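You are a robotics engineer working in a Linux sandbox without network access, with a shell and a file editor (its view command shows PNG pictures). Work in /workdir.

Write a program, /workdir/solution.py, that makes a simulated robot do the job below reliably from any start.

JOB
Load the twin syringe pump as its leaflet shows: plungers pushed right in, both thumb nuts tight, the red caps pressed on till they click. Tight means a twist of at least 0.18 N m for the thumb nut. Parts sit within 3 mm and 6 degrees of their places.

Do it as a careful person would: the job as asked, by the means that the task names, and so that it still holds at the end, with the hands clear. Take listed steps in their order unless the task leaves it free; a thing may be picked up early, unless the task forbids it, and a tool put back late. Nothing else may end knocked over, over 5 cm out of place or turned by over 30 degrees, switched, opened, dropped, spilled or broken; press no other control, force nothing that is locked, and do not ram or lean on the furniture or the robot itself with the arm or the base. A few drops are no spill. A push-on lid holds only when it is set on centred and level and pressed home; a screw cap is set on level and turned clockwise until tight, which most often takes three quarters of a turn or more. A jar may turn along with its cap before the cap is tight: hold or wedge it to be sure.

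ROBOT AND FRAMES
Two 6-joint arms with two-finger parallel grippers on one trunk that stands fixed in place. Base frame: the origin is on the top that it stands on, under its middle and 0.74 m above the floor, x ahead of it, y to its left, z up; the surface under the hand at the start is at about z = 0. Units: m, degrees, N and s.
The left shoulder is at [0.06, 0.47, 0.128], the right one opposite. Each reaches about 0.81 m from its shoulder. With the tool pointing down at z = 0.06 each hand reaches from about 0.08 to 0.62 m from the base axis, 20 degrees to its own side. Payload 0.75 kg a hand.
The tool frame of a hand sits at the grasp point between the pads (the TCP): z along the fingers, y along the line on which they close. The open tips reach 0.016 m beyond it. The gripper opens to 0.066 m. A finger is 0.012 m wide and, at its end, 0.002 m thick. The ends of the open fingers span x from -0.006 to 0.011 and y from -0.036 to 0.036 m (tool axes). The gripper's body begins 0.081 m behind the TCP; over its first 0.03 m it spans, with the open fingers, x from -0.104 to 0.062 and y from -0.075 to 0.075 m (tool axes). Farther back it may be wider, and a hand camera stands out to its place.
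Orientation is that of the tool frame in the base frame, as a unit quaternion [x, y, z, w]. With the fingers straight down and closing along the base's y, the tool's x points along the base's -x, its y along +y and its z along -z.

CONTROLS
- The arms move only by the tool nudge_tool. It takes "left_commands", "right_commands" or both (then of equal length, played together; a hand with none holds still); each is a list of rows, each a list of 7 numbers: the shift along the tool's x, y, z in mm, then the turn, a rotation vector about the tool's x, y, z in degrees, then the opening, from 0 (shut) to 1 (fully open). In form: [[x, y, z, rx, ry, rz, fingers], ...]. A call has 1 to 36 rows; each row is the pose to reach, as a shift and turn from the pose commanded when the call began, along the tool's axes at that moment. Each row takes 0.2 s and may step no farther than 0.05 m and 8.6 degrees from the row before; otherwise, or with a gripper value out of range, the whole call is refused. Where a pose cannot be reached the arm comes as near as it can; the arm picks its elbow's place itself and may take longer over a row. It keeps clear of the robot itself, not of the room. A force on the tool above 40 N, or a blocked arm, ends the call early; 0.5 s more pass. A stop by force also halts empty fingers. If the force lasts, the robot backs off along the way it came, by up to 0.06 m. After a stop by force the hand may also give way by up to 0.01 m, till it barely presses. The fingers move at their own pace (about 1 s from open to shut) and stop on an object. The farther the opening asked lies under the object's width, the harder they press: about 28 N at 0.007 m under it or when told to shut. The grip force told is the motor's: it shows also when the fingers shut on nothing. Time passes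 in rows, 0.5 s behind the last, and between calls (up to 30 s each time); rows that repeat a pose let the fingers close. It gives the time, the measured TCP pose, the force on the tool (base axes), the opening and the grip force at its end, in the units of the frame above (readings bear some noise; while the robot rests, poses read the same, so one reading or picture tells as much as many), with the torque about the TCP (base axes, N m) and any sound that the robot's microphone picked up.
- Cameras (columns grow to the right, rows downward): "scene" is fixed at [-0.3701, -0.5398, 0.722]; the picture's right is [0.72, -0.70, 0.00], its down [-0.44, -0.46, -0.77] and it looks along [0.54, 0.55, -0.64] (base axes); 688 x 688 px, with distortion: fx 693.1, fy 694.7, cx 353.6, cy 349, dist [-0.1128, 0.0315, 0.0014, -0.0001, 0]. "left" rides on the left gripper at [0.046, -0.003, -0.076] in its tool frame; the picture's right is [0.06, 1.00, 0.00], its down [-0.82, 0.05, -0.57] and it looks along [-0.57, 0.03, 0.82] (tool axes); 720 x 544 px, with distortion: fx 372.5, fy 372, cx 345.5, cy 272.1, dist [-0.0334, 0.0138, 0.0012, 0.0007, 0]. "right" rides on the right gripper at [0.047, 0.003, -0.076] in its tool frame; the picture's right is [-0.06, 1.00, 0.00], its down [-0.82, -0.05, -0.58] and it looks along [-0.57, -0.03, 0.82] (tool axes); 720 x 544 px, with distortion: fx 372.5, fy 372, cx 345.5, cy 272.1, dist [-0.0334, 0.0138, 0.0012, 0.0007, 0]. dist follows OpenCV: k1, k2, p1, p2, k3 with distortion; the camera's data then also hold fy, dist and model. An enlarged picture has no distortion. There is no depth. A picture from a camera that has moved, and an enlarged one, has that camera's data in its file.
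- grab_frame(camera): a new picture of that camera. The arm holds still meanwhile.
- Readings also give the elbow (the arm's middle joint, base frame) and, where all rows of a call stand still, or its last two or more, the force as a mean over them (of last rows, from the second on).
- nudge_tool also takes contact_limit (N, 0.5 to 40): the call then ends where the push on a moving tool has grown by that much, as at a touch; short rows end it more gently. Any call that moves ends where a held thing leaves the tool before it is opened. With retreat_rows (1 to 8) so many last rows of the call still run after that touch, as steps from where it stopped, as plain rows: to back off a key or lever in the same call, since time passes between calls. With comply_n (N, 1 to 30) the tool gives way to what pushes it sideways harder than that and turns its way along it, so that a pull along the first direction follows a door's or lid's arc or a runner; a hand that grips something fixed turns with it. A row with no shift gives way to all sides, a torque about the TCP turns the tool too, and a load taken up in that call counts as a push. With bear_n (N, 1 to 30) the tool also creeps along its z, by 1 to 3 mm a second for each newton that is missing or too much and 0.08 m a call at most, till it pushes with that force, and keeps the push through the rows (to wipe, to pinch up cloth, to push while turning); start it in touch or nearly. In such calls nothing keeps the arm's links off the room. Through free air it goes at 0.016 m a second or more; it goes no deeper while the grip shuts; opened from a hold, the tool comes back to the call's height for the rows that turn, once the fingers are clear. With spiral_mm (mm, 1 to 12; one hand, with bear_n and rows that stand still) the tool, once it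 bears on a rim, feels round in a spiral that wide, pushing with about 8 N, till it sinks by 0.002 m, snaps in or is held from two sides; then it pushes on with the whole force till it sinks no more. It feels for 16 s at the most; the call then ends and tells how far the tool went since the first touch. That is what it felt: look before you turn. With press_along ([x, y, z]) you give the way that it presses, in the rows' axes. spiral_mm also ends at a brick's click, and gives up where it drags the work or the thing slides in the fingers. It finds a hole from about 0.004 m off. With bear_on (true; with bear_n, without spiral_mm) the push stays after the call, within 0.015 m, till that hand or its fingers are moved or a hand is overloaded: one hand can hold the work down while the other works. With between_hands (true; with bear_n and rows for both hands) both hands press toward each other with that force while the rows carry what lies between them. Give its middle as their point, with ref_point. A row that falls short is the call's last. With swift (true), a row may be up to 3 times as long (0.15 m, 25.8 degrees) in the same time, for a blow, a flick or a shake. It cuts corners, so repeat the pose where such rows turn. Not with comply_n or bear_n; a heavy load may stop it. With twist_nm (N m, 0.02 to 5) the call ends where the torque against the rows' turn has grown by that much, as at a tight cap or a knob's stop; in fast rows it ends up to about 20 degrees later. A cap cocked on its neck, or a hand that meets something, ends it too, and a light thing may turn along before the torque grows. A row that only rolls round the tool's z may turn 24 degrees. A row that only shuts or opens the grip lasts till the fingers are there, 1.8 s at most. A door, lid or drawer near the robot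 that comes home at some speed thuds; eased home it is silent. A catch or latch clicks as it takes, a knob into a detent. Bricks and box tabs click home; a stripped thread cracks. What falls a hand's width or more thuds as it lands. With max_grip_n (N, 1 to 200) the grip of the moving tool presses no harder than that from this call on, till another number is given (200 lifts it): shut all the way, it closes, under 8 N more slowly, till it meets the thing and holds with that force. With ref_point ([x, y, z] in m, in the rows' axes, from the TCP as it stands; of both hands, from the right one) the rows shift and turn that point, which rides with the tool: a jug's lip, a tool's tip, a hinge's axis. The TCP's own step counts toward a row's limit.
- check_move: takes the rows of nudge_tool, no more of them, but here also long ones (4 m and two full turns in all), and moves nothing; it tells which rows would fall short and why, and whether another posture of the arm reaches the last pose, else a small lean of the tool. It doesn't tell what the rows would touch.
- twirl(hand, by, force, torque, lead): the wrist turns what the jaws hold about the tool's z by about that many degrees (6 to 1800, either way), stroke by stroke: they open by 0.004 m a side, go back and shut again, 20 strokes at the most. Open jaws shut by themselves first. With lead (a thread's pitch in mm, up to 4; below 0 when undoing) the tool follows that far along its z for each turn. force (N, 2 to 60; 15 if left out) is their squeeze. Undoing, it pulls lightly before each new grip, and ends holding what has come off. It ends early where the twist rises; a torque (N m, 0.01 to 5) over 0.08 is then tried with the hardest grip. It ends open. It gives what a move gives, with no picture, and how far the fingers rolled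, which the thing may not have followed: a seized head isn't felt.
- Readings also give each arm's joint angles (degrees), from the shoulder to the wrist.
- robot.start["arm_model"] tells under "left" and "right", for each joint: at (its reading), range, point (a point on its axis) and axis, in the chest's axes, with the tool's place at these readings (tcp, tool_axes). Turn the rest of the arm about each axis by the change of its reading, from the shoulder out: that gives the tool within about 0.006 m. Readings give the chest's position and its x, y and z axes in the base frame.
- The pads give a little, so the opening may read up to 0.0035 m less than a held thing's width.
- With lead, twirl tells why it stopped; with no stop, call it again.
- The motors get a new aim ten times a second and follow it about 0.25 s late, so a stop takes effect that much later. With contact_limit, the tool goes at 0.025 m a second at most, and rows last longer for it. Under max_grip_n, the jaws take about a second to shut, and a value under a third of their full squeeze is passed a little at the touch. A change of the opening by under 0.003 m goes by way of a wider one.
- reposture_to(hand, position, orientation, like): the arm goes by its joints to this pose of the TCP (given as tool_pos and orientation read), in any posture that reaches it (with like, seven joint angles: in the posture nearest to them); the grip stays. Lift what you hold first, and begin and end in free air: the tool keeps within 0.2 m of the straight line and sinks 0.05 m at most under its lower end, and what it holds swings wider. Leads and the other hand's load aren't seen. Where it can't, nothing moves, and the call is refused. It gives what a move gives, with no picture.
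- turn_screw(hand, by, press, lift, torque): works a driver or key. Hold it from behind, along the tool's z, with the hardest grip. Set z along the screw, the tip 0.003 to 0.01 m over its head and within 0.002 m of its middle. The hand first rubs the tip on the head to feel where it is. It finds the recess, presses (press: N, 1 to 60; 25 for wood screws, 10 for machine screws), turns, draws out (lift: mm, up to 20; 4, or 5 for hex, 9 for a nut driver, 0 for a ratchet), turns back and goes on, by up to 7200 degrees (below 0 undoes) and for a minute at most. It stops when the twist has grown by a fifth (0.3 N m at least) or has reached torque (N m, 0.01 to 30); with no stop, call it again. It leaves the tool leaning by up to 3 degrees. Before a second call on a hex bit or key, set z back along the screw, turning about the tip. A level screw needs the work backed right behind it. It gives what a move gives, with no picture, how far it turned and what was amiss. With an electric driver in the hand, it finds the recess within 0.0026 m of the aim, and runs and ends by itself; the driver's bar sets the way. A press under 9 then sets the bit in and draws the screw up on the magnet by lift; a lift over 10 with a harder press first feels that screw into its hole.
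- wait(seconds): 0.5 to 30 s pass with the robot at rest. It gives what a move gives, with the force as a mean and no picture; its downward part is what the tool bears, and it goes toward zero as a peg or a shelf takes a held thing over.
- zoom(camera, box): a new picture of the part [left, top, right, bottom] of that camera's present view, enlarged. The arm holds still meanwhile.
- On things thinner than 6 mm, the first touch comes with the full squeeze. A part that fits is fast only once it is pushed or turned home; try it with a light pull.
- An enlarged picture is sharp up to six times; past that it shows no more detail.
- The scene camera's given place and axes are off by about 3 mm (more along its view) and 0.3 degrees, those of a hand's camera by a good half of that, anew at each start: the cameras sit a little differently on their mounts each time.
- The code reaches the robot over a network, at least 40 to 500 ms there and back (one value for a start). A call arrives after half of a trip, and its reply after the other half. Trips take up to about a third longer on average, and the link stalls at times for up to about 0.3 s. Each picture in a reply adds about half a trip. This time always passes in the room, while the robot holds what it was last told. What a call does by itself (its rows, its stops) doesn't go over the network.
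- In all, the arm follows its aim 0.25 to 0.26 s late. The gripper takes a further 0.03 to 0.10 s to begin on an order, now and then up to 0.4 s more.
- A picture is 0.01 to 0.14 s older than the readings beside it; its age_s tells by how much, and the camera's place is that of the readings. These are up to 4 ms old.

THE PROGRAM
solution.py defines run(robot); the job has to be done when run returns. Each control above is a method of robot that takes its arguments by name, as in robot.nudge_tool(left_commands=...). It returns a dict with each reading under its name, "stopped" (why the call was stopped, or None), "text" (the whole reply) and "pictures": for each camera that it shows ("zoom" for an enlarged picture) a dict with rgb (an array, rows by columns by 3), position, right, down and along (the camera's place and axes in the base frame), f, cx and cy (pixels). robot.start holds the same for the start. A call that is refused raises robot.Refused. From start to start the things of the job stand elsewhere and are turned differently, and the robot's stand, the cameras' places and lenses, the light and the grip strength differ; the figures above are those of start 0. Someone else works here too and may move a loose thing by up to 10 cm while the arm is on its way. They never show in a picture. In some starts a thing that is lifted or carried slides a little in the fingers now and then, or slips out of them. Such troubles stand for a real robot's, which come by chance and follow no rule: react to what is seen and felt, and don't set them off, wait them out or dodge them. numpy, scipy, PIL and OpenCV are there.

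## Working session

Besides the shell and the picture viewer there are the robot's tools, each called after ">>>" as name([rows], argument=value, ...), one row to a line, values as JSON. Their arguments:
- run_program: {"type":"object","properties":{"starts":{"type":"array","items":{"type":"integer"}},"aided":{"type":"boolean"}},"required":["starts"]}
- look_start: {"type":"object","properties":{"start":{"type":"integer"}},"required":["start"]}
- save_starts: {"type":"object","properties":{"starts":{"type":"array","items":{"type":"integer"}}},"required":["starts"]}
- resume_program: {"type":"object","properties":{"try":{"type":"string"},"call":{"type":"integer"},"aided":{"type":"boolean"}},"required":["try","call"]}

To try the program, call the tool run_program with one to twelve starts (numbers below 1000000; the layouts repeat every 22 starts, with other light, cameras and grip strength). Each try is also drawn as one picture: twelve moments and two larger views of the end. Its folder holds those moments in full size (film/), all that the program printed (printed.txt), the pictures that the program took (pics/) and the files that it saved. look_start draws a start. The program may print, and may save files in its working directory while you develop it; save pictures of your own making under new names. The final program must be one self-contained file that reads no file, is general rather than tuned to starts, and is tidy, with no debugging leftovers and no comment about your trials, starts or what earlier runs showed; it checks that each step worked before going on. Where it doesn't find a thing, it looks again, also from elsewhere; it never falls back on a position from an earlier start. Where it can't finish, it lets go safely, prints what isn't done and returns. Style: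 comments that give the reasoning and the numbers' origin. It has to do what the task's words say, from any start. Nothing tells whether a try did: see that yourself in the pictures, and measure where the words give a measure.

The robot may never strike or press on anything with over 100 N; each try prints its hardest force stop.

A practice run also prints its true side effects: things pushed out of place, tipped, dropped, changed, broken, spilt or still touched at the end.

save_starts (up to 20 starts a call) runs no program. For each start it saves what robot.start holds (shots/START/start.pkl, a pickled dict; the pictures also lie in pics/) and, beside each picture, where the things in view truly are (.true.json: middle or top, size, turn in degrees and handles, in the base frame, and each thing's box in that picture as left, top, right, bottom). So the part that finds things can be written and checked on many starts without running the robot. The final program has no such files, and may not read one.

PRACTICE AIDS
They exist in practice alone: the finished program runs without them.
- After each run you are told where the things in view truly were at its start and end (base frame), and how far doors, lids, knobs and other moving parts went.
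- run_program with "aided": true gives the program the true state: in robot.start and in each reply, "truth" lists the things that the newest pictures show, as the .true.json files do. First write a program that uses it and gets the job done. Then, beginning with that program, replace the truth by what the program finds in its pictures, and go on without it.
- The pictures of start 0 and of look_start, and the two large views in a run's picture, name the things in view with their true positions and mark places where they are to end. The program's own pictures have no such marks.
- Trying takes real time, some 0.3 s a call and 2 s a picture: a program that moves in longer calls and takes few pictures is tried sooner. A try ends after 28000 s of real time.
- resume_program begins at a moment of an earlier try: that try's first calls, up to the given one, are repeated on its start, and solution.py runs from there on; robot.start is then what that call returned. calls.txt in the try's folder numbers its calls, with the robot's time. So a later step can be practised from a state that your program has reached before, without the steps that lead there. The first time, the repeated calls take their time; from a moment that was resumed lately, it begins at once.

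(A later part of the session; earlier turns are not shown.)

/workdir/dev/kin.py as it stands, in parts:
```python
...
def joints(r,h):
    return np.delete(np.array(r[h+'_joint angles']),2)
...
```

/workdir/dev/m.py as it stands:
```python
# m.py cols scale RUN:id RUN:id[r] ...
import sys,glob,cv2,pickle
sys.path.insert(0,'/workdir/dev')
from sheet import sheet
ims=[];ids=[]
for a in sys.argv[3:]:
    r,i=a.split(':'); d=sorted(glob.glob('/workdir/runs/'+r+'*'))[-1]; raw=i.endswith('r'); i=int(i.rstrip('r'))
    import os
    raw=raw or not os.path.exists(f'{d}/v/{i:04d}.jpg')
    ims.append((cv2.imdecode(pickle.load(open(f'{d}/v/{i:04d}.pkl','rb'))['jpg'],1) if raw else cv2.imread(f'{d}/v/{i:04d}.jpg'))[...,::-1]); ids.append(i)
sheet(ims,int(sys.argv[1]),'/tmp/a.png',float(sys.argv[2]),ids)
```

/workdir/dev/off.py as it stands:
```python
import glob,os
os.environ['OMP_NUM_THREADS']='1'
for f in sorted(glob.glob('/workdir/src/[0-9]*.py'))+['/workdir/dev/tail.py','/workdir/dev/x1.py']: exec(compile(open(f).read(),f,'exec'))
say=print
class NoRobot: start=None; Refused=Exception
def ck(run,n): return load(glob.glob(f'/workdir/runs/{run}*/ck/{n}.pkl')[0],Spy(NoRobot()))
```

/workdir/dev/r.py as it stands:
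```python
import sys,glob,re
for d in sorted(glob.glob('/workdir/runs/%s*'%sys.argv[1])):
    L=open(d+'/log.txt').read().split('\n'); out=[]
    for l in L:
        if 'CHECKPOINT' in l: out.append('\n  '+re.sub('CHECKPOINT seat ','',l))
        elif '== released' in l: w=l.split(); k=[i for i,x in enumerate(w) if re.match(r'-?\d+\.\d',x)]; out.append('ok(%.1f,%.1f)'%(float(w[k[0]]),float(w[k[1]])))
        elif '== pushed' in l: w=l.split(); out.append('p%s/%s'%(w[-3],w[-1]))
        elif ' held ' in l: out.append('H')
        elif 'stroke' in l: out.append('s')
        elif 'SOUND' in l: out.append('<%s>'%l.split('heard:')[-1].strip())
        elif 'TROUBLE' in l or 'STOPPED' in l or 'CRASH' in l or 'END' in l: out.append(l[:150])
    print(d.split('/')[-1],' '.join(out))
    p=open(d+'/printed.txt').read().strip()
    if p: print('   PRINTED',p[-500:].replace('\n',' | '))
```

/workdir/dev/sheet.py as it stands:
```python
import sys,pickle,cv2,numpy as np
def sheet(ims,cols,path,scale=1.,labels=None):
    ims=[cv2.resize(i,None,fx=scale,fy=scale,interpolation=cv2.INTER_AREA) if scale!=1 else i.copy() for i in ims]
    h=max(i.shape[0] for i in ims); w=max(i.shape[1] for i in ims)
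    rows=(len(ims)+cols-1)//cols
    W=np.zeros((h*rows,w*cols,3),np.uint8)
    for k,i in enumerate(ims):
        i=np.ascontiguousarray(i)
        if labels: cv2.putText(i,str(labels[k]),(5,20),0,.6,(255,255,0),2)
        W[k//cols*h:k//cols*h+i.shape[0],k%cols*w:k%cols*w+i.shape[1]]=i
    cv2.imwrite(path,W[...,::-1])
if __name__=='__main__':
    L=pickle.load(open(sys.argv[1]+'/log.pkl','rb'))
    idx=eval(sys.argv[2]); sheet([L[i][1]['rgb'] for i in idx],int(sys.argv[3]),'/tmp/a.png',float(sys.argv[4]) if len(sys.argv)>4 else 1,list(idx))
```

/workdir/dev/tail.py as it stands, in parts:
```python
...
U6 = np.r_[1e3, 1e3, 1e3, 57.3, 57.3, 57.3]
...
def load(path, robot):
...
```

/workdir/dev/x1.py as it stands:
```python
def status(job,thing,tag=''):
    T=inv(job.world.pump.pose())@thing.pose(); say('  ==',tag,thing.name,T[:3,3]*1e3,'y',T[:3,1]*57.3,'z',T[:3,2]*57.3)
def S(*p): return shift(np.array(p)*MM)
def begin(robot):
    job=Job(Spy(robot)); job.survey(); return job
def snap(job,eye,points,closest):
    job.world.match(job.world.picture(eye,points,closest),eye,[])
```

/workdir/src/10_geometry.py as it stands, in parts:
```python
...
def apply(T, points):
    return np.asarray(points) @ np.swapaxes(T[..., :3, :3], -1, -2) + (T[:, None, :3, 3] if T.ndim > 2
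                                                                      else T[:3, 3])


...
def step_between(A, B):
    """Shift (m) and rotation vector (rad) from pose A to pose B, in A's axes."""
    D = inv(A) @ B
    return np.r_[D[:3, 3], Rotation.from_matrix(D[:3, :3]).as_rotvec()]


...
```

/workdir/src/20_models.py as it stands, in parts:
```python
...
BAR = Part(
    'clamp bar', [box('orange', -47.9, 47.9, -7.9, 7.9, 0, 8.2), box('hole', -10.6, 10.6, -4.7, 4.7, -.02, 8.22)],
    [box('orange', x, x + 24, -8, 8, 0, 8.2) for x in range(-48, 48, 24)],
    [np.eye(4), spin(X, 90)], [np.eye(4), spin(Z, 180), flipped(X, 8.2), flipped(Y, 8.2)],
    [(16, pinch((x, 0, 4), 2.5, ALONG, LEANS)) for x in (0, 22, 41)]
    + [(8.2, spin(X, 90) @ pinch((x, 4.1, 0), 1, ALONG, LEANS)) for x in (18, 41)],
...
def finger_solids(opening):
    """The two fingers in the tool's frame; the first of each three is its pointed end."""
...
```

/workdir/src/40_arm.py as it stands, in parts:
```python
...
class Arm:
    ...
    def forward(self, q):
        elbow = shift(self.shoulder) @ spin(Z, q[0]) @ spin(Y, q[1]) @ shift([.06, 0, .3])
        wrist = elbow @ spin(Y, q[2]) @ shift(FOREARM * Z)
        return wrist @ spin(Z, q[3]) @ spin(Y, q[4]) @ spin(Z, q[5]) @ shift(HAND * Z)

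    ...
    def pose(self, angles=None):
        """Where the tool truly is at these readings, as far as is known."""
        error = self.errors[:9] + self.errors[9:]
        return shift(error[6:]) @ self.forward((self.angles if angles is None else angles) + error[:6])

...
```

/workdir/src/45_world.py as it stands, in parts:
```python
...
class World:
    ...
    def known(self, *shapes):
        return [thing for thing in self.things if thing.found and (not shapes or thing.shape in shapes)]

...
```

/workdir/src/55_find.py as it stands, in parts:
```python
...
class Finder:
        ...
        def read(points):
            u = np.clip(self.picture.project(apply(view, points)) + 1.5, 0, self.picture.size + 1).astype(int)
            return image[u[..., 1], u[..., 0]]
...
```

```bash
cd /workdir; python dev/r.py 035
```

```text
035_start1 
  [27] 0 barrel H p-0.2/0.8 ok(-0.0,0.5) 
  [69] 1 barrel H p0.4/0.7 ok(1.0,0.3) 
  [111] 2 clamp bar H [135] STOPPED nudge_tool stopped in row 3 (right hand): the force on the tool passed its limit at 47 N (the readings are from after the stop); the com H p0.1/0.8 ok(1.2,0.5) 
  [182] 3 thumb nut H H p-1.7/0.5 s s s s s s s s ok(-6.1,0.4) 
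  [352] 4 plunger H p30.1/1.8 p0.8/0.9 ok(0.7,0.7) 
  [413] 5 plunger H p29.3/1.5 p0.9/0.2 ok(1.0,0.2) 
  [465] 6 yoke H H H H 
  [517] 6 yoke H H H p26.2/0.8 p26.3/0.3 p24.7/2.5 p25.0/1.2 p25.2/1.5 p24.7/1.7 p25.1/1.7 p24.9/1.8 [728] TROUBLE the yoke does not go into its place 
  [728] 6 yoke H p26.2/2.4 p26.2/1.5 p26.0/1.7 p26.0/0.1 p24.9/1.9 p24.9/1.8 p25.5/0.9 p25.7/0.8 [882] TROUBLE the yoke does not go into its place 
  [882] 6 yoke H p25.9/1.9 p25.6/2.0 p25.7/1.8 p25.6/1.0 p24.7/4.3 p25.7/2.4 p26.2/2.5 p26.0/2.6 [1016] TROUBLE the yoke does not go into its place 
  [1016] 6 yoke H p24.7/1.6 p25.1/1.6 p24.6/2.1 p24.9/2.4 p25.5/1.7 p25.6/1.5 p25.5/1.2 p25.7/1.0 [1153] TROUBLE the yoke does not go into its place 
  [1153] 6 yoke H p25.9/1.2 p26.4/2.4 p26.1/0.3 p25.7/1.1 p25.4/1.5 p26.1/0.8 p25.9/1.2 p25.8/2.1 [1307] TROUBLE the yoke does not go into its place 
  [1307] 6 yoke H p25.9/0.9 p25.8/2.1 p25.6/2.0 p26.0/0.8 p25.4/1.3 p25.7/0.9 p25.9/1.5 p25.6/1.8 [1446] TROUBLE the yoke does not go into its place 
  [1446] 6 yoke H p25.9/2.5 p25.7/0.9 p25.7/0.7 p25.6/0.6 p25.0/4.2 p24.9/2.3 p25.3/0.5 p25.5/0.4 [1598] TROUBLE the yoke does not go into its place [1612] END
   PRINTED w 13 (left hand): the held thing left the tool; the commanded pose is now the measured one | trying again: the yoke does not go into its place | trying again: the yoke does not go into its place | trying again: the yoke does not go into its place | trying again: the yoke does not go into its place | trying again: the yoke does not go into its place | trying again: the yoke does not go into its place | giving up: the yoke does not go into its place | not done: yoke | not done: thumb nut | not done: cap | not done: cap
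035_start5 
  [27] 0 barrel H p-0.3/0.9 ok(-0.8,0.9) 
  [61] 1 barrel H p-0.3/0.7 ok(-1.2,0.8) 
  [92] 2 clamp bar H H p0.9/0.6 ok(2.5,0.5) 
  [155] 3 thumb nut H H p-1.7/0.4 s s s s s s s s ok(-6.2,0.4) 
  [343] 4 plunger H p29.9/1.6 p-0.3/0.8 ok(0.2,1.1) 
  [407] 5 plunger H [426] TROUBLE the picture does not show the plunger and the pump as expected 
  [426] 5 plunger H p27.1/1.2 p0.5/0.8 ok(0.8,1.9) 
  [505] 6 yoke H H p1.1/0.5 ok(0.5,0.3) 
  [572] 7 thumb nut H H p-0.4/0.4 s s s s s s s s ok(-5.6,0.3) 
  [761] 8 cap H H <snap> ok(-0.5,1.1) 
  [819] 9 cap H <snap> ok(-1.5,1.5) [862] END
   PRINTED trying again: the picture does not show the plunger and the pump as expected
035_start6 
  [35] 0 barrel H p-0.1/0.9 ok(0.5,0.3) 
  [83] 1 barrel H p-0.0/0.8 ok(0.6,0.1) 
  [121] 2 clamp bar [141] STOPPED nudge_tool stopped in row 5 (right hand): the force on the tool passed its limit at 43 N (the readings are from after the stop); the com [141] TROUBLE the right arm was stopped: stopped in row 5 (right hand): the force on the tool passed its limit at 43 N (the readings are from after th 
  [141] 2 clamp bar [172] STOPPED nudge_tool stopped in row 5 (right hand): the force on the tool passed its limit at 46 N (the readings are from after the stop); the com [172] TROUBLE the right arm was stopped: stopped in row 5 (right hand): the force on the tool passed its limit at 46 N (the readings are from after th 
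  [172] 2 clamp bar [183] TROUBLE no hand can take the clamp bar as it lies 
  [183] 2 clamp bar [195] TROUBLE no hand can take the clamp bar as it lies 
  [195] 2 clamp bar [204] TROUBLE no hand can take the clamp bar as it lies 
  [204] 2 clamp bar [213] TROUBLE no hand can take the clamp bar as it lies 
  [213] 2 clamp bar [222] TROUBLE no hand can take the clamp bar as it lies 
  [222] 2 clamp bar [231] TROUBLE no hand can take the clamp bar as it lies [232] END
   PRINTED pose is now the measured one | trying again: no hand can take the clamp bar as it lies | trying again: no hand can take the clamp bar as it lies | trying again: no hand can take the clamp bar as it lies | trying again: no hand can take the clamp bar as it lies | trying again: no hand can take the clamp bar as it lies | giving up: no hand can take the clamp bar as it lies | not done: clamp bar | not done: thumb nut | not done: plunger | not done: plunger | not done: yoke | not done: thumb nut | not done: cap | not done: cap
035_start7 
  [24] 0 barrel H p-0.3/0.9 ok(0.2,0.5) 
  [66] 1 barrel H p0.4/0.6 ok(0.6,0.2) 
  [109] 2 clamp bar H H p0.3/0.7 ok(0.8,0.6) 
  [180] 3 thumb nut H H p-0.7/0.3 s s s s s s s s ok(-6.2,0.4) 
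  [340] 4 plunger H p28.5/0.2 p-0.0/0.8 ok(0.1,1.1) 
  [395] 5 plunger H p29.5/0.3 p0.2/0.9 ok(0.3,1.4) 
  [456] 6 yoke H p1.9/0.9 ok(0.2,0.6) 
  [508] 7 thumb nut H p-0.8/0.6 s s s s s s s s ok(-5.5,0.4) 
  [672] 8 cap H H <snap> ok(-1.1,1.9) 
  [740] 9 cap H H <snap> ok(-1.2,1.6) [822] END
```

```bash
cd /workdir && grep -n "" runs/035_start6/log.txt | sed -n '/seat 2/,$p' | cut -c1-220 | head -60
```

```text
165:[121] CHECKPOINT seat 2 clamp bar
166:[121] plan clamp bar cost 7.9 right grip 4 gape 0.017 lay [0] [ 113.1 -130.4   24. ]
167:[125] look right pump 0.00/0 board 0.57/95 clamp 0.98/164 | board 0.57/95 clamp 0.98/164 cam [ 1.7 -0.9 -0.5  0.2  0.2 -0.2] 1.9s
168:[127] look right board 0.46/64 clamp 0.96/148 | clamp 0.96/147 cam [-0.  -0.4 -0.3  0.1  0.  -0. ] 0.6s
169:[135] look right board 0.40/45 clamp 0.95/156 | clamp 0.96/156 cam [-0.  -0.4 -0.8  0.1  0.  -0. ] 0.5s
170:[141] STOPPED nudge_tool stopped in row 5 (right hand): the force on the tool passed its limit at 43 N (the readings are from after the stop); the commanded pose is now the measured one
171:[141] TROUBLE the right arm was stopped: stopped in row 5 (right hand): the force on the tool passed its limit at 43 N (the readings are from after the stop); the commanded pose is now the measured one
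172:[141] CHECKPOINT seat 2 clamp bar
173:[144] look scene pump 0.84/135 board 0.63/223 cam [-0.1 -0.3 -0.4 -0.   0.   0. ] 0.6s
174:[147] look right pump 0.90/4 board 0.75/267 | board 0.74/272 cam [ 0.5  3.7 -1.1  0.   0.2  0.1] 1.5s
175:[147] look right clamp 0.92/93 cam [-0.7 -0.2 -0.4  0.1 -0.   0. ] 0.1s
176:[151] look left pump 0.84/311 board 0.83/229 cam [-0.4 -0.1 -0.2  0.   0.   0.1] 0.3s
177:[151] look left barre 0.85/92 cam [ 0.  0. -0.  0. -0. -0.] 0.1s
178:[154] look left pump 0.79/284 board 0.72/81 cam [-0.2 -0.  -0.3 -0.  -0.  -0. ] 0.3s
179:[154] look left barre 0.88/89 cam [-0.  0. -0.  0.  0.  0.] 0.1s
180:[154] plan clamp bar cost 12.2 right grip 48 gape 0.006 lay [0] [295. -40.   0.]
181:[159] look right clamp 0.98/129 cam [-1.1  1.6  1.1 -0.4 -0.4 -0.4] 0.1s
182:[167] look right clamp 0.96/108 cam [ 0.1  0.8 -0.9 -0.  -0.  -0.1] 0.0s
183:[172] STOPPED nudge_tool stopped in row 5 (right hand): the force on the tool passed its limit at 46 N (the readings are from after the stop); the commanded pose is now the measured one
184:[172] TROUBLE the right arm was stopped: stopped in row 5 (right hand): the force on the tool passed its limit at 46 N (the readings are from after the stop); the commanded pose is now the measured one
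185:[172] CHECKPOINT seat 2 clamp bar
186:[176] look scene pump 0.84/137 board 0.63/225 cam [-0.  -0.3 -0.3 -0.   0.   0. ] 1.0s
187:[179] look right pump 0.00/0 board 0.74/257 | board 0.74/257 cam [ 0.8  1.4 -0.6  0.3  0.1  0.1] 1.7s
188:[179] look right clamp 0.92/95 cam [ 0.   0.1 -0.1  0.1  0.   0. ] 0.1s
189:[183] look left pump 0.85/316 board 0.83/230 cam [ 0.   0.1  0.  -0.   0.   0.1] 0.3s
190:[183] look left barre 0.86/93 cam [ 0.  0. -0.  0. -0. -0.] 0.1s
191:[183] look left barre 0.85/78 cam [-0.  0. -0.  0.  0.  0.] 0.2s
192:[183] TROUBLE no hand can take the clamp bar as it lies
193:[183] CHECKPOINT seat 2 clamp bar
194:[185] look scene pump 0.85/139 board 0.63/222 cam [-0.  -0.2 -0.2 -0.   0.  -0. ] 0.7s
195:[188] look right pump 0.00/0 board 0.74/247 | board 0.73/252 cam [ 0.4  0.6  0.2  0.2 -0.  -0. ] 0.8s
196:[188] look right clamp 0.91/96 cam [-0.   0.  -0.1  0.   0.   0. ] 0.1s
197:[192] look left pump 0.84/320 board 0.84/223 cam [ 0.1 -0.3  0.   0.   0.  -0. ] 0.3s
198:[192] look left barre 0.86/91 cam [-0. -0.  0. -0.  0.  0.] 0.1s
199:[195] look left pump 0.80/277 board 0.76/77 cam [-0.4  0.2 -0.3  0.  -0.  -0. ] 0.5s
200:[195] look left barre 0.88/90 cam [-0.  0. -0.  0.  0.  0.] 0.2s
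201:[195] TROUBLE no hand can take the clamp bar as it lies
202:[195] CHECKPOINT seat 2 clamp bar
203:[197] look scene pump 0.85/136 board 0.63/223 cam [-0.  -0.2 -0.2 -0.   0.  -0. ] 0.6s
204:[200] look right pump 0.00/0 board 0.73/257 | board 0.74/256 cam [ 0.1  0.4 -0.   0.1 -0.1 -0. ] 0.7s
205:[200] look right clamp 0.88/69 cam [ 0.  0. -0. -0.  0.  0.] 0.1s
206:[204] look left pump 0.84/322 board 0.84/222 cam [ 0.  -0.5  0.2 -0.   0.   0. ] 0.3s
207:[204] look left barre 0.86/93 cam [ 0.  0. -0.  0. -0. -0.] 0.1s
208:[204] look left barre 0.84/80 cam [ 0.  0. -0.  0. -0. -0.] 0.2s
209:[204] TROUBLE no hand can take the clamp bar as it lies
210:[204] CHECKPOINT seat 2 clamp bar
211:[206] look scene pump 0.85/137 board 0.63/219 cam [-0.1 -0.2 -0.2 -0.   0.  -0. ] 0.6s
212:[209] look right pump 0.00/0 board 0.74/251 | board 0.74/253 cam [ 0.2  0.2  0.   0.1 -0.  -0. ] 0.7s
213:[209] look right clamp 0.88/68 cam [-0.1  0.  -0.1 -0.   0.   0. ] 0.1s
214:[213] look left pump 0.84/315 board 0.83/222 cam [ 0.1  0.1  0.1 -0.   0.   0. ] 0.3s
215:[213] look left barre 0.86/92 cam [-0.  0. -0.  0.  0.  0.] 0.1s
216:[213] look left barre 0.83/79 cam [ 0. -0.  0. -0. -0. -0.] 0.1s
217:[213] TROUBLE no hand can take the clamp bar as it lies
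218:[213] CHECKPOINT seat 2 clamp bar
219:[215] look scene pump 0.85/137 board 0.62/224 cam [-0.  -0.2 -0.2 -0.   0.  -0. ] 0.6s
220:[218] look right pump 0.00/0 board 0.74/251 | board 0.74/251 cam [ 0.1  0.3  0.   0.1 -0.  -0. ] 0.7s
221:[218] look right clamp 0.91/96 cam [ 0.   0.  -0.1  0.   0.   0. ] 0.1s
222:[222] look left pump 0.84/329 board 0.84/227 cam [ 0.  -0.1 -0.2  0.  -0.  -0. ] 0.3s
223:[222] look left barre 0.83/93 cam [-0.  0. -0.  0.  0. -0.] 0.1s
224:[222] look left barre 0.82/80 cam [-0.  0. -0.  0.  0.  0.] 0.1s
```

```bash
cd /workdir && python dev/m.py 2 0.9 035_start6:125 035_start6:135 035_start6:159 035_start6:167; grep -A22 -E '^--- (139|140|141|170|171|172) ' runs/035_start6/replies.txt | grep -E '^---|right_(tool_pos|force|joint|elbow|ft|orient)|stopped' | cut -c1-200
```

```text
--- 139 nudge_tool {}
right_tool_pos: [0.0014, -0.1864, 0.0175]
right_orientation: [-0.124, 0.986, 0.055, -0.101]
right_force: [10.8, -2.4, 30.3]
right_ft_torque: [-0.51, -0.3, 0.02]
right_joint angles: [93.4, 0.0, 0.0, 136.1, 19.0, 39.9, 64.7]
right_elbow: [0.0555, -0.4117, 0.4278]
--- 140 nudge_tool {}
right_tool_pos: [0.0013, -0.1863, 0.0175]
right_orientation: [-0.128, 0.985, 0.055, -0.101]
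right_force: [11.6, -4.0, 37.0]
right_ft_torque: [-0.8, -0.41, 0.08]
right_joint angles: [93.4, 0.0, 0.0, 136.1, 19.1, 39.8, 64.4]
right_elbow: [0.0555, -0.4117, 0.4278]
--- 141 nudge_tool {}
right_tool_pos: [0.0009, -0.1864, 0.0178]
right_orientation: [-0.132, 0.984, 0.056, -0.103]
right_force: [0.0, -3.0, 1.6]
right_ft_torque: [0.07, -0.07, 0.05]
right_joint angles: [93.3, 0.0, 0.0, 136.1, 19.3, 40.0, 63.6]
right_elbow: [0.054, -0.4118, 0.4283]
stopped in row 5 (right hand): the force on the tool passed its limit at 43 N (the readings are from after the stop); the commanded pose is now the measured one
--- 170 nudge_tool {}
right_tool_pos: [-0.0442, -0.2003, 0.0159]
right_orientation: [0.985, 0.111, 0.074, -0.11]
right_force: [-3.2, -6.8, 22.4]
right_ft_torque: [-0.5, -0.07, -0.14]
right_joint angles: [119.9, -1.1, 0.0, 138.5, -22.1, 36.2, -55.9]
right_elbow: [0.0315, -0.4238, 0.4301]
--- 171 nudge_tool {}
right_tool_pos: [-0.0442, -0.2001, 0.0159]
right_orientation: [0.984, 0.113, 0.073, -0.113]
right_force: [-2.2, -11.4, 34.0]
right_ft_torque: [-0.77, -0.09, -0.13]
right_joint angles: [119.9, -1.2, 0.0, 138.6, -22.3, 35.9, -55.9]
right_elbow: [0.0324, -0.4207, 0.4283]
--- 172 nudge_tool {}
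right_tool_pos: [-0.0445, -0.199, 0.0164]
right_orientation: [0.984, 0.115, 0.071, -0.118]
right_force: [-0.2, -0.9, 1.9]
right_ft_torque: [0.1, 0.05, -0.01]
right_joint angles: [119.9, -1.4, 0.0, 138.8, -22.5, 35.4, -55.9]
right_elbow: [0.0349, -0.4257, 0.4306]
stopped in row 5 (right hand): the force on the tool passed its limit at 46 N (the readings are from after the stop); the commanded pose is now the measured one
```

View /tmp/a.png

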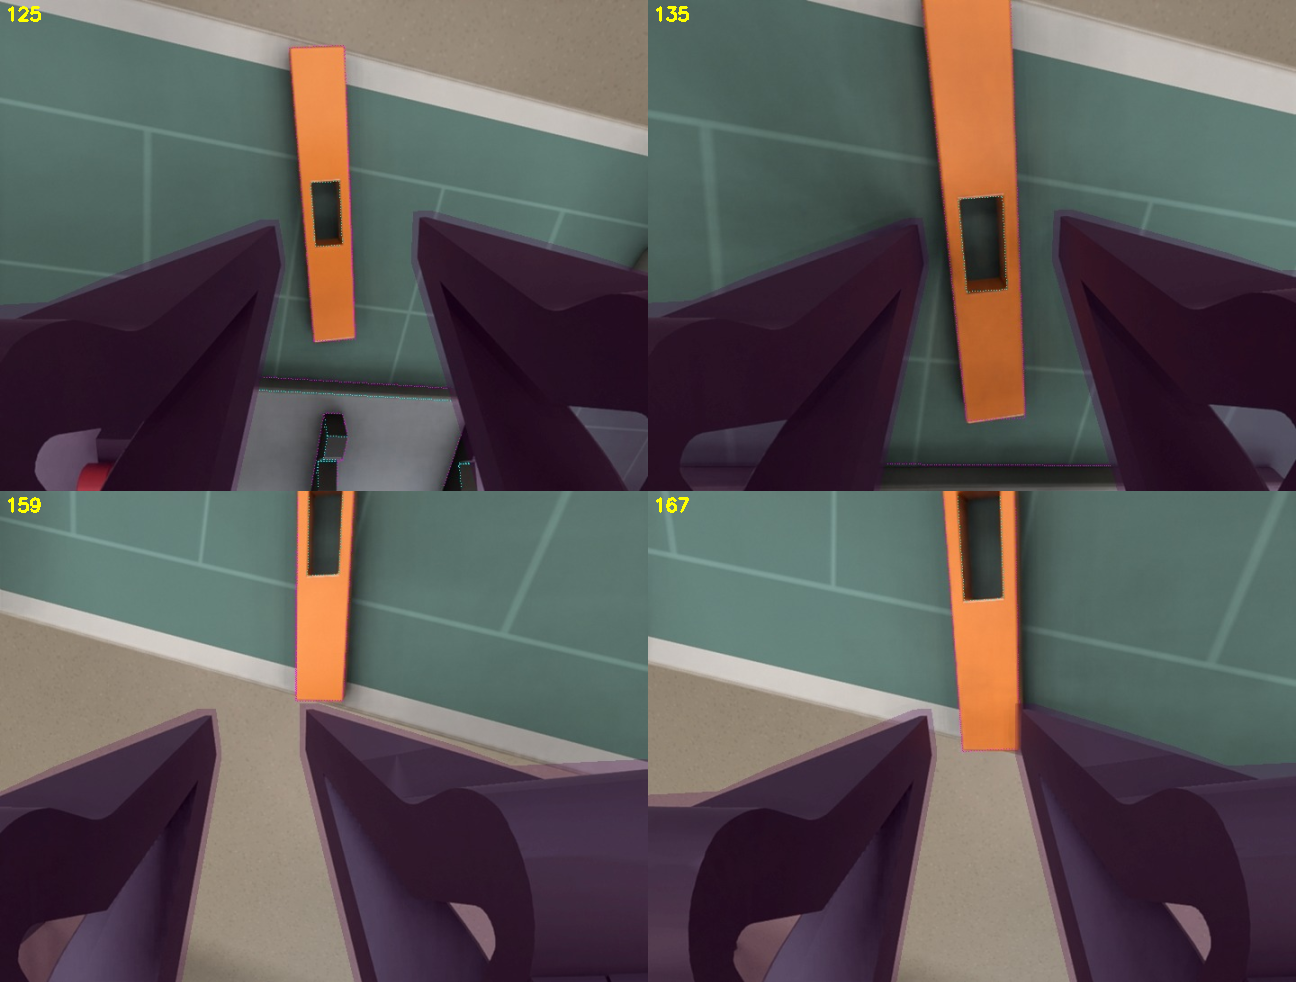

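View /workdir/runs/035_start6/film.png

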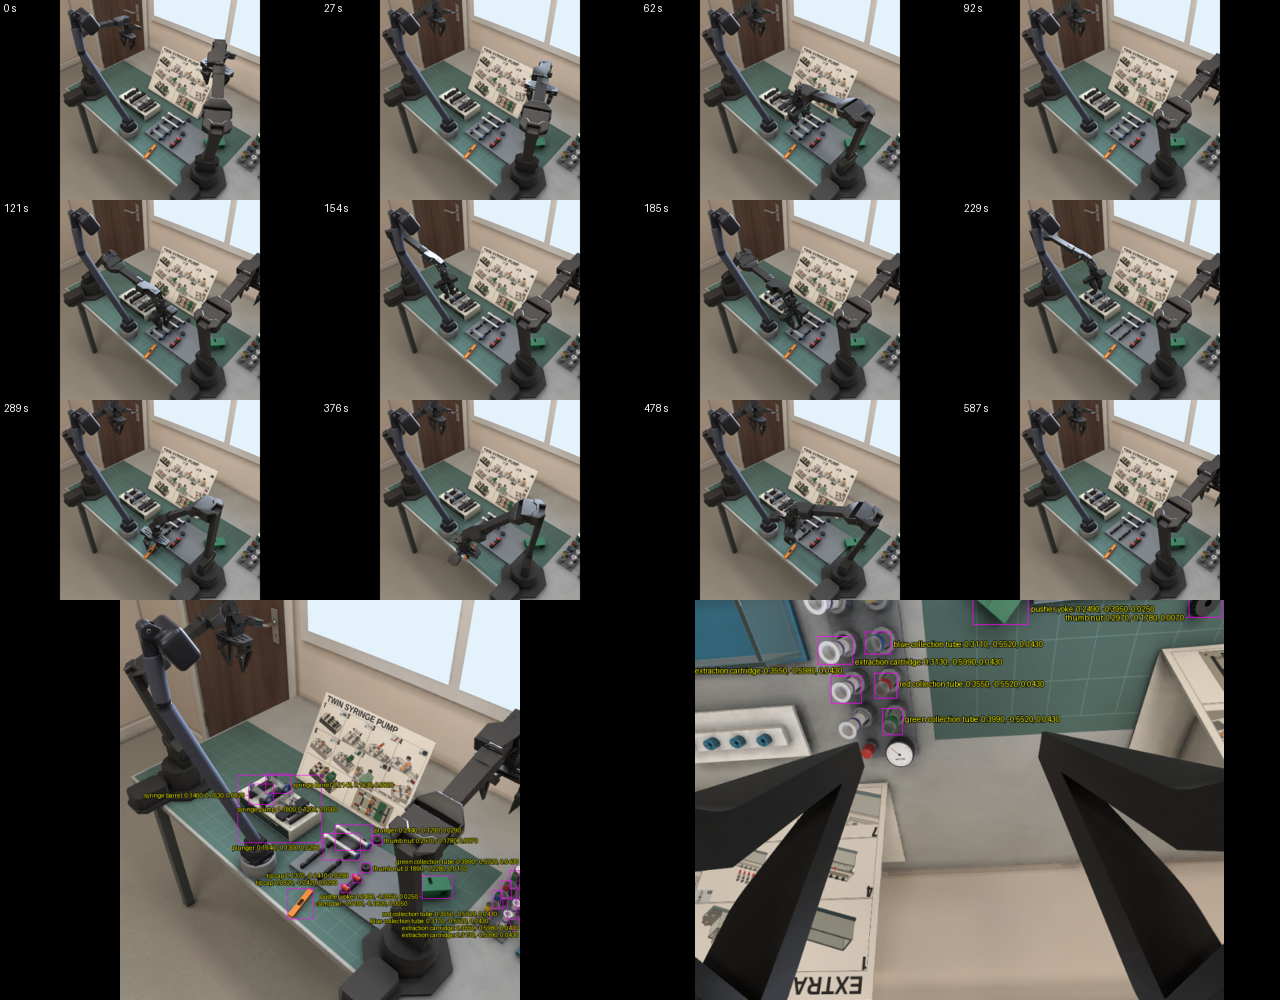

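```bash
cd /workdir && cat > /tmp/t2.py <<'E'
exec(open('/workdir/dev/off.py').read())
for n in (121,141,172,183,195,222):
    job=ck('035_start6',n); w=job.world; b=w.known(BAR)[0]; a=w.right
    tips=apply(a.pose(),np.concatenate([s.corners for s in finger_solids(a.opening)]))
    print(n,'bar',b.pose()[:3,3]*1e3,'up',b.pose()[:3,2]*57.3,'low',apply(b.pose(),BAR.corners)[:,2].min()*1e3,'tips',tips[:,2].min()*1e3,'err',a.errors[:6]+a.errors[9:15],(a.errors[6:9]+a.errors[15:])*1e3,'mount',step_between(a.mount,a.eye.local)*U6, 'board z',w.board.pose()[2,3]*1e3)
f=open('/workdir/runs/035_start6/joints.pkl','rb')
while True:
    try: d=pickle.load(f)
    except EOFError: break
    if 124<d['call']<143 or 158<d['call']<173: print(d['call'],np.round(d['aims'][-1]-d['q'],2).tolist(),a.forward(d['q'])[:3,3]*1e3,a.forward(d['aims'][-1])[:3,3]*1e3)
E
python /tmp/t2.py;  grep -A22 -E '^--- (12[6-9]|13[0-9]|14[01]) ' runs/035_start6/replies.txt | grep -E '^---|right_(force)' | cut -c1-200 | paste - - | head -20; python - <<'E'
import json,glob
d=json.load(open(sorted(glob.glob('/workdir/shots/6/pics/*scene.true.json'))[0]))
for t in (d if isinstance(d,list) else d['things']): print({k:v for k,v in t.items() if k not in('box',)})
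E
```

```text
121 bar [ -11.  -179.4    0.9] up [ 2.6 -8.9 56.5] low -0.7519282494552082 tips 312.85738429271976 err [ 0.7 -0.2 -0.2 -0.8 -1.2  1.8] [-3.4  0.3  0.3] mount [ 0.1  1.1  0.1 -0.1 -0.  -0.1] board z 0.017443896121364644
141 bar [ -10.9 -179.4    0.9] up [ 2.3 -8.1 56.7] low -0.4920686677917886 tips 1.5141190267664097 err [ 0.8 -0.1 -0.5 -0.4 -0.9  1.5] [-3.7  0.6 -0.2] mount [ 0.1  1.1  0.1 -0.1 -0.1 -0.1] board z 0.01852926420864894
172 bar [ -12.1 -178.9    0.3] up [  3.9 -12.6  55.8] low -2.1940749829247803 tips 2.526056412845156 err [ 0.8 -0.2 -0.7 -0.6 -1.3  1.7] [-3.5  0.2  0.9] mount [-0.   1.3  0.2 -0.  -0.  -0.1] board z 0.007343041716739395
183 bar [ -12.3 -178.7    0.2] up [  5.  -15.8  54.8] low -2.993043107213878 tips 305.7324635933356 err [ 0.8 -0.  -0.8 -0.7 -0.6  1.8] [-3.9  0.6  1.2] mount [-0.   1.4  0.2  0.  -0.  -0.1] board z -0.0010086325773443002
195 bar [ -12.5 -178.6   -0.1] up [  5.3 -17.   54.5] low -3.521560271229757 tips 310.15535253978953 err [ 0.8  0.1 -0.8 -0.7 -0.5  1.9] [-4.4  0.9  1.4] mount [-0.   1.4  0.2  0.  -0.  -0.1] board z -0.006925308675535743
222 bar [ -12.3 -178.1   -1.2] up [  4.6 -17.5  54.4] low -4.067030747423959 tips 308.60839734473547 err [ 0.8  0.2 -1.  -0.9 -0.2  2.1] [-5.1  1.2  1.7] mount [ 0.   1.5  0.3  0.  -0.  -0.1] board z -0.009198879886697934
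126 [-0.03, 0.18, 0.12, 0.89, -0.17, -0.48] [   0.9 -187.8   38.5] [  -0.9 -187.9   37.6]
128 [0.81, 0.15, 0.46, 0.95, -0.5, -0.33] [   1.1 -186.1   17.8] [  -4.3 -188.5   15.8]
129 [0.9, 0.31, 0.48, 1.14, -0.04, -0.3] [   1.2 -186.3   17.7] [  -5.3 -190.7   14.8]
130 [0.89, 0.5, 0.52, 1.56, 0.2, -0.54] [   1.2 -186.4   17.7] [  -6.3 -192.1   14. ]
131 [1.06, 0.59, 0.63, 1.7, 0.21, -0.39] [   1.3 -186.5   17.7] [  -7.3 -193.4   13.2]
132 [1.15, 0.71, 0.74, 2.06, 0.27, -0.82] [   1.4 -186.5   17.7] [  -8.3 -194.6   12.4]
133 [1.42, 0.79, 0.86, 2.08, 0.23, -0.86] [   1.5 -186.5   17.7] [  -9.5 -195.8   11.5]
134 [1.61, 0.86, 1.02, 2.3, 0.17, -0.81] [   1.5 -186.5   17.7] [ -10.8 -196.9   10.8]
136 [1.72, 1.05, 1.11, 2.52, 0.16, -0.96] [   1.5 -186.5   17.7] [ -11.6 -198.     9.7]
137 [2.18, 1.16, 1.25, 1.95, -0.17, -0.08] [   1.5 -186.4   17.8] [ -12.3 -198.8    8.4]
138 [2.57, 1.4, 0.27, 1.33, -0.2, 0.36] [   1.3 -186.4   17.6] [ -13.6 -192.9   10.3]
139 [2.42, 1.57, 1.15, 2.21, -0.24, -1.17] [   1.4 -186.4   17.5] [ -14.  -199.     6.6]
140 [2.5, 1.65, 1.36, 2.37, -0.44, -0.94] [   1.3 -186.3   17.5] [ -14.5 -200.     5.5]
141 [2.67, 1.82, 1.49, 2.12, -0.6, -0.07] [   0.9 -186.4   17.8] [ -14.9 -201.1    4.4]
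142 [-0.11, -0.56, -0.58, 0.1, 0.13, -0.07] [   1.  -187.6   60.4] [   1.  -183.5   65.9]
160 [-0.42, 0.27, 0.03, 0.93, -0.04, -0.9] [ -44.3 -201.1   36. ] [ -43.6 -202.2   34. ]
161 [-0.2, -0.09, 0.09, 0.55, 0.08, -0.82] [ -42.4 -201.2   34.3] [ -42.  -202.3   34. ]
162 [0.2, -0.46, -0.24, 0.85, -0.33, -1.31] [ -42.9 -199.3   37. ] [ -47.2 -198.1   39.9]
163 [0.03, -0.11, 0.05, 0.9, 0.05, -1.37] [ -44.8 -200.3   36.7] [ -46.3 -202.    36.5]
164 [-0.22, 0.08, 0.17, 0.91, -0.0, -0.67] [ -43.4 -200.2   36.7] [ -43.2 -202.3   35.1]
165 [-0.19, -0.67, 0.37, 0.5, -0.08, 0.01] [ -43.6 -200.2   35.3] [ -43.  -201.7   36.8]
166 [-0.1, -0.48, -0.69, 1.0, -0.01, -0.58] [ -42.5 -201.7   36. ] [ -46.5 -198.3   40.8]
168 [0.33, 0.73, 0.26, -0.01, -0.39, 0.17] [ -44.1 -200.5   15.9] [ -44.9 -203.1   11.3]
169 [-0.57, 0.97, 0.52, 0.27, -0.92, -0.88] [ -44.2 -200.3   15.9] [ -41.4 -202.4    9.1]
170 [-0.75, 1.28, 0.75, -0.18, -1.3, -0.14] [ -44.2 -200.3   15.9] [ -39.8 -202.6    7. ]
171 [-0.9, 1.69, 0.81, -0.28, -1.35, -0.01] [ -44.2 -200.1   15.9] [ -38.5 -203.1    4.8]
172 [-0.98, 2.16, 0.9, -0.28, -1.16, 0.22] [ -44.5 -199.    16.4] [ -37.1 -203.8    2.6]
--- 126 nudge_tool {}	right_force: [-1.9, 1.0, 3.2]
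--- 127 zoom {'camera': 'right', 'box': [54, 0, 607, 418]}	--- 128 nudge_tool {}
right_force: [0.9, 1.5, 12.4]	--- 129 nudge_tool {}
right_force: [4.7, 2.5, 9.9]	--- 130 nudge_tool {}
right_force: [4.2, 2.0, 13.6]	--- 131 nudge_tool {}
right_force: [5.2, 0.5, 12.3]	--- 132 nudge_tool {}
right_force: [5.8, 3.7, 15.5]	--- 133 nudge_tool {}
right_force: [6.3, 1.0, 13.9]	--- 134 nudge_tool {}
right_force: [7.3, 3.4, 16.6]	--- 135 zoom {'camera': 'right', 'box': [54, 0, 610, 420]}
--- 136 nudge_tool {}	right_force: [9.1, 0.2, 21.1]
--- 137 nudge_tool {}	right_force: [8.5, 0.1, 23.1]
--- 138 nudge_tool {}	right_force: [12.0, -7.5, 25.5]
--- 139 nudge_tool {}	right_force: [10.8, -2.4, 30.3]
--- 140 nudge_tool {}	right_force: [11.6, -4.0, 37.0]
--- 141 nudge_tool {}	right_force: [0.0, -3.0, 1.6]
{'name': 'syringe pump', 'centre': [0.18, 0.12, 0.056], 'size': [0.25, 0.125, 0.112], 'yaw': -90.0, 'tilt': 0, 'foot_top_z': [0.0, 0.113]}
{'name': 'syringe barrel', 'centre': [0.089, -0.131, 0.029], 'size': [0.03, 0.03, 0.099], 'yaw': -92.0, 'tilt': 90, 'foot_top_z': [0.014, 0.044]}
{'name': 'plunger', 'centre': [0.194, -0.13, 0.029], 'size': [0.022, 0.022, 0.125], 'yaw': -81.0, 'tilt': 90, 'foot_top_z': [0.018, 0.04]}
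{'name': 'syringe barrel', 'centre': [0.139, -0.129, 0.029], 'size': [0.03, 0.03, 0.099], 'yaw': -91.0, 'tilt': 90, 'foot_top_z': [0.014, 0.044]}
{'name': 'plunger', 'centre': [0.244, -0.129, 0.029], 'size': [0.022, 0.022, 0.125], 'yaw': -65.0, 'tilt': 90, 'foot_top_z': [0.018, 0.04]}
{'name': 'clamp bar', 'centre': [-0.01, -0.182, 0.005], 'size': [0.016, 0.096, 0.009], 'yaw': -76.0, 'tilt': 0, 'foot_top_z': [0.0, 0.009]}
{'name': 'pusher yoke', 'centre': [0.249, -0.395, 0.025], 'size': [0.044, 0.104, 0.035], 'yaw': 51.0, 'tilt': 9, 'foot_top_z': [0.0, 0.05]}
{'name': 'tip cap', 'centre': [0.092, -0.242, 0.029], 'size': [0.013, 0.013, 0.022], 'yaw': 2.0, 'tilt': 90, 'foot_top_z': [0.021, 0.037]}
{'name': 'thumb nut', 'centre': [0.189, -0.228, 0.017], 'size': [0.026, 0.026, 0.014], 'yaw': 13.0, 'tilt': 0, 'foot_top_z': [0.01, 0.024]}
{'name': 'tip cap', 'centre': [0.137, -0.241, 0.029], 'size': [0.013, 0.013, 0.022], 'yaw': 2.0, 'tilt': 90, 'foot_top_z': [0.021, 0.037]}
{'name': 'thumb nut', 'centre': [0.297, -0.178, 0.007], 'size': [0.026, 0.026, 0.014], 'yaw': 17.0, 'tilt': 0, 'foot_top_z': [0.0, 0.014]}
{'name': 'parts board', 'centre': [0.171, -0.22, 0.013], 'size': [0.32, 0.22, 0.025], 'yaw': -88.0, 'tilt': 0, 'foot_top_z': [0.0, 0.025]}
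{'name': 'yellow collection tube', 'centre': [0.267, -0.552, 0.043], 'size': [0.016, 0.016, 0.075], 'yaw': -90.0, 'tilt': 0, 'foot_top_z': [0.005, 0.08]}
{'name': 'blue collection tube', 'centre': [0.311, -0.552, 0.043], 'size': [0.016, 0.016, 0.075], 'yaw': -90.0, 'tilt': 0, 'foot_top_z': [0.005, 0.08]}
{'name': 'red collection tube', 'centre': [0.355, -0.552, 0.043], 'size': [0.016, 0.016, 0.075], 'yaw': -90.0, 'tilt': 0, 'foot_top_z': [0.005, 0.08]}
{'name': 'extraction cartridge', 'centre': [0.269, -0.599, 0.043], 'size': [0.022, 0.022, 0.075], 'yaw': -90.0, 'tilt': 3, 'foot_top_z': [0.004, 0.081]}
```

```bash
cd /workdir && cat dev/z.py dev/faces.py; python - <<'E'
import cv2,pickle,numpy as np
ims=[]
for i in (147,218):
    d=pickle.load(open(f'/workdir/runs/035_start6/v/{i:04d}.pkl','rb')); raw=cv2.imdecode(d['jpg'],1); ov=cv2.imread(f'/workdir/runs/035_start6/v/{i:04d}.jpg')
    T=[t for t in d['things'] if t[0]=='clamp bar'][0][1]; s=d['shot']; u=T[:2,3]/T[2,3]*s['f']+[s['cx'],s['cy']]; u=u.astype(int)
    x0,y0=max(u[0]-110,0),max(u[1]-110,0)
    ims.append(np.hstack([cv2.resize(im[y0:y0+220,x0:x0+220],(660,660),interpolation=cv2.INTER_CUBIC) for im in (raw,ov)]))
cv2.imwrite('/tmp/a.png',np.vstack(ims))
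E
```

```text
# z.py RUN id x0 y0 x1 y1 scale -> enlarged overlay of all things as believed
exec(open('/workdir/dev/lib.py').read())
from sheet import sheet
SH={s.name:s for s in list(globals().values()) if isinstance(s,Shape)}
def zoomed(run,i,x0,y0,x1,y1,k):
    d=pickle.load(open(sorted(glob.glob(f'/workdir/runs/{run}*/v/{int(i):04d}.pkl'))[-1],'rb'))
    p=Picture(dict(d['shot'],rgb=cv2.imdecode(d['jpg'],1)[...,::-1]))
    th=[(SH[t[0]].solids,t[1]) for t in d['things']]; ch=[j for j,t in enumerate(d['things']) if p.takes_in(SH[t[0]],t[1])]
    fit=Fit(p,th,np.zeros((len(th),6,1))); e=Edges(p,fit.placed(),ch,2.5); u,_=fit.linearise(e)
    im=cv2.resize(p.rgb[y0:y1,x0:x1],None,fx=k,fy=k,interpolation=cv2.INTER_CUBIC)
    for q,s in zip((u-[x0,y0]+.5)*k,e.signed): cv2.circle(im,tuple(q.astype(int)),1,(255,0,255) if s else (0,200,0),-1)
    return im
if __name__=='__main__':
    a=sys.argv; sheet([zoomed(a[1],i,*map(int,a[3:7]),float(a[7])) for i in a[2].split(',')],3,'/tmp/a.png')
# measures how far each face of a model truly lies from the model.  faces.py SHAPE run1 run2 .. (uses v/*.pkl)
exec(open('/workdir/dev/lib.py').read())
say=lambda *a:None
shape=globals()[sys.argv[1]]; SH={s.name:s for s in list(globals().values()) if isinstance(s,Shape)}
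groups={}; gid=[]
for i,s in enumerate(shape.solids):
    g=[]
    for f,n in enumerate(s.normals):
        many=len(s.normals)>14
        ax=np.abs(s.normals[0]).argmax()
        key=(i,'side%d'%round(n[ax]*3)) if many and f>1 and shape is not PUMP or many and i>0 and f>1 else (i,'%+.1f %+.1f %+.1f @%.1f'%(*n,s.offsets[f]*1e3))
        g.append(groups.setdefault(key,len(groups)))
    gid.append(np.array(g))
G=len(groups); H=np.zeros((G,G)); b=np.zeros(G); N=0
files=[f for r in sys.argv[2:] for f in sorted(glob.glob(f'/workdir/runs/{r}*/v/*.pkl'))]
for fn in files:
    d=pickle.load(open(fn,'rb'))
    for k,(name,T,_,seen,par) in enumerate(d['things']):
        if name!=shape.name or not seen: continue
        p=Picture(dict(d['shot'],rgb=cv2.imdecode(d['jpg'],1)[...,::-1]))
        if d['opening'] is not None: p.hide(finger_solids(d['opening']),inv(d['mount']),int(p.f/70))
        th=[(shape.solids,T)]+[(SH[t[0]].solids,t[1]) for j,t in enumerate(d['things']) if j!=k]
        mv=np.zeros((len(th),6,6)); mv[0]=np.sqrt(spread(1.0,0.7)); fit=Fit(p,th,mv)
        if fit.refine([0],(4,))<0.6 or fit.count[0]<60: continue
        e=Edges(p,fit.placed(),[0],5.); u,flow=fit.linearise(e); off,st=e.peaks(p,u,6)
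        w=st*np.exp(-.5*(off/3)**2); j=w.argmax(1); off=off[np.arange(len(j)),j]; w=w.max(1)*e.weight
        pose=fit.placed()[0][1]; P=apply(pose,e.points); J=np.zeros((len(P),G))
        g3=np.einsum('na,nak->nk',e.across,np.concatenate([np.tile(np.eye(2),(len(P),1,1)),-(P[:,:2]/P[:,2:])[...,None]],2))*p.f/P[:,2:]@pose[:3,:3]
        done=np.zeros(len(P),bool)
        for s,g in zip(shape.solids,gid):
            D=e.points@s.normals.T-s.offsets; on=np.flatnonzero((np.abs(D.max(1))<2e-6)&((np.abs(D)<2e-6).sum(1)>=2)&~done); done[on]=True
            for n in on:
                f=np.argsort(-D[n])[:2]; m=g3[n]@np.linalg.pinv(s.normals[f],1e-3)*MM
                np.add.at(J[n],g[f],m)
        A=np.c_[np.einsum('nak,na->nk',flow,e.across),J]; M=(A.T*w)@A; v=(A.T*w)@off
        M[:6,:6]+=np.eye(6); K=np.linalg.solve(M[:6,:6],M[:6,6:]); H+=M[6:,6:]-M[6:,:6]@K; b+=v[6:]-K.T@v[:6]; N+=1
R=H+np.eye(G)*np.median(np.diag(H)[np.diag(H)>0])*0.03; x=np.linalg.solve(R,b); print(N,'pictures')
last=None
for (i,k),g in groups.items():
    if H[g,g]>20 and abs(x[g])>0.12:
        print(('\n%d %s: '%(i,shape.solids[i].paint) if i!=last else '')+'[%s] %+.2f '%(k,x[g]),end=''); last=i
print()
```

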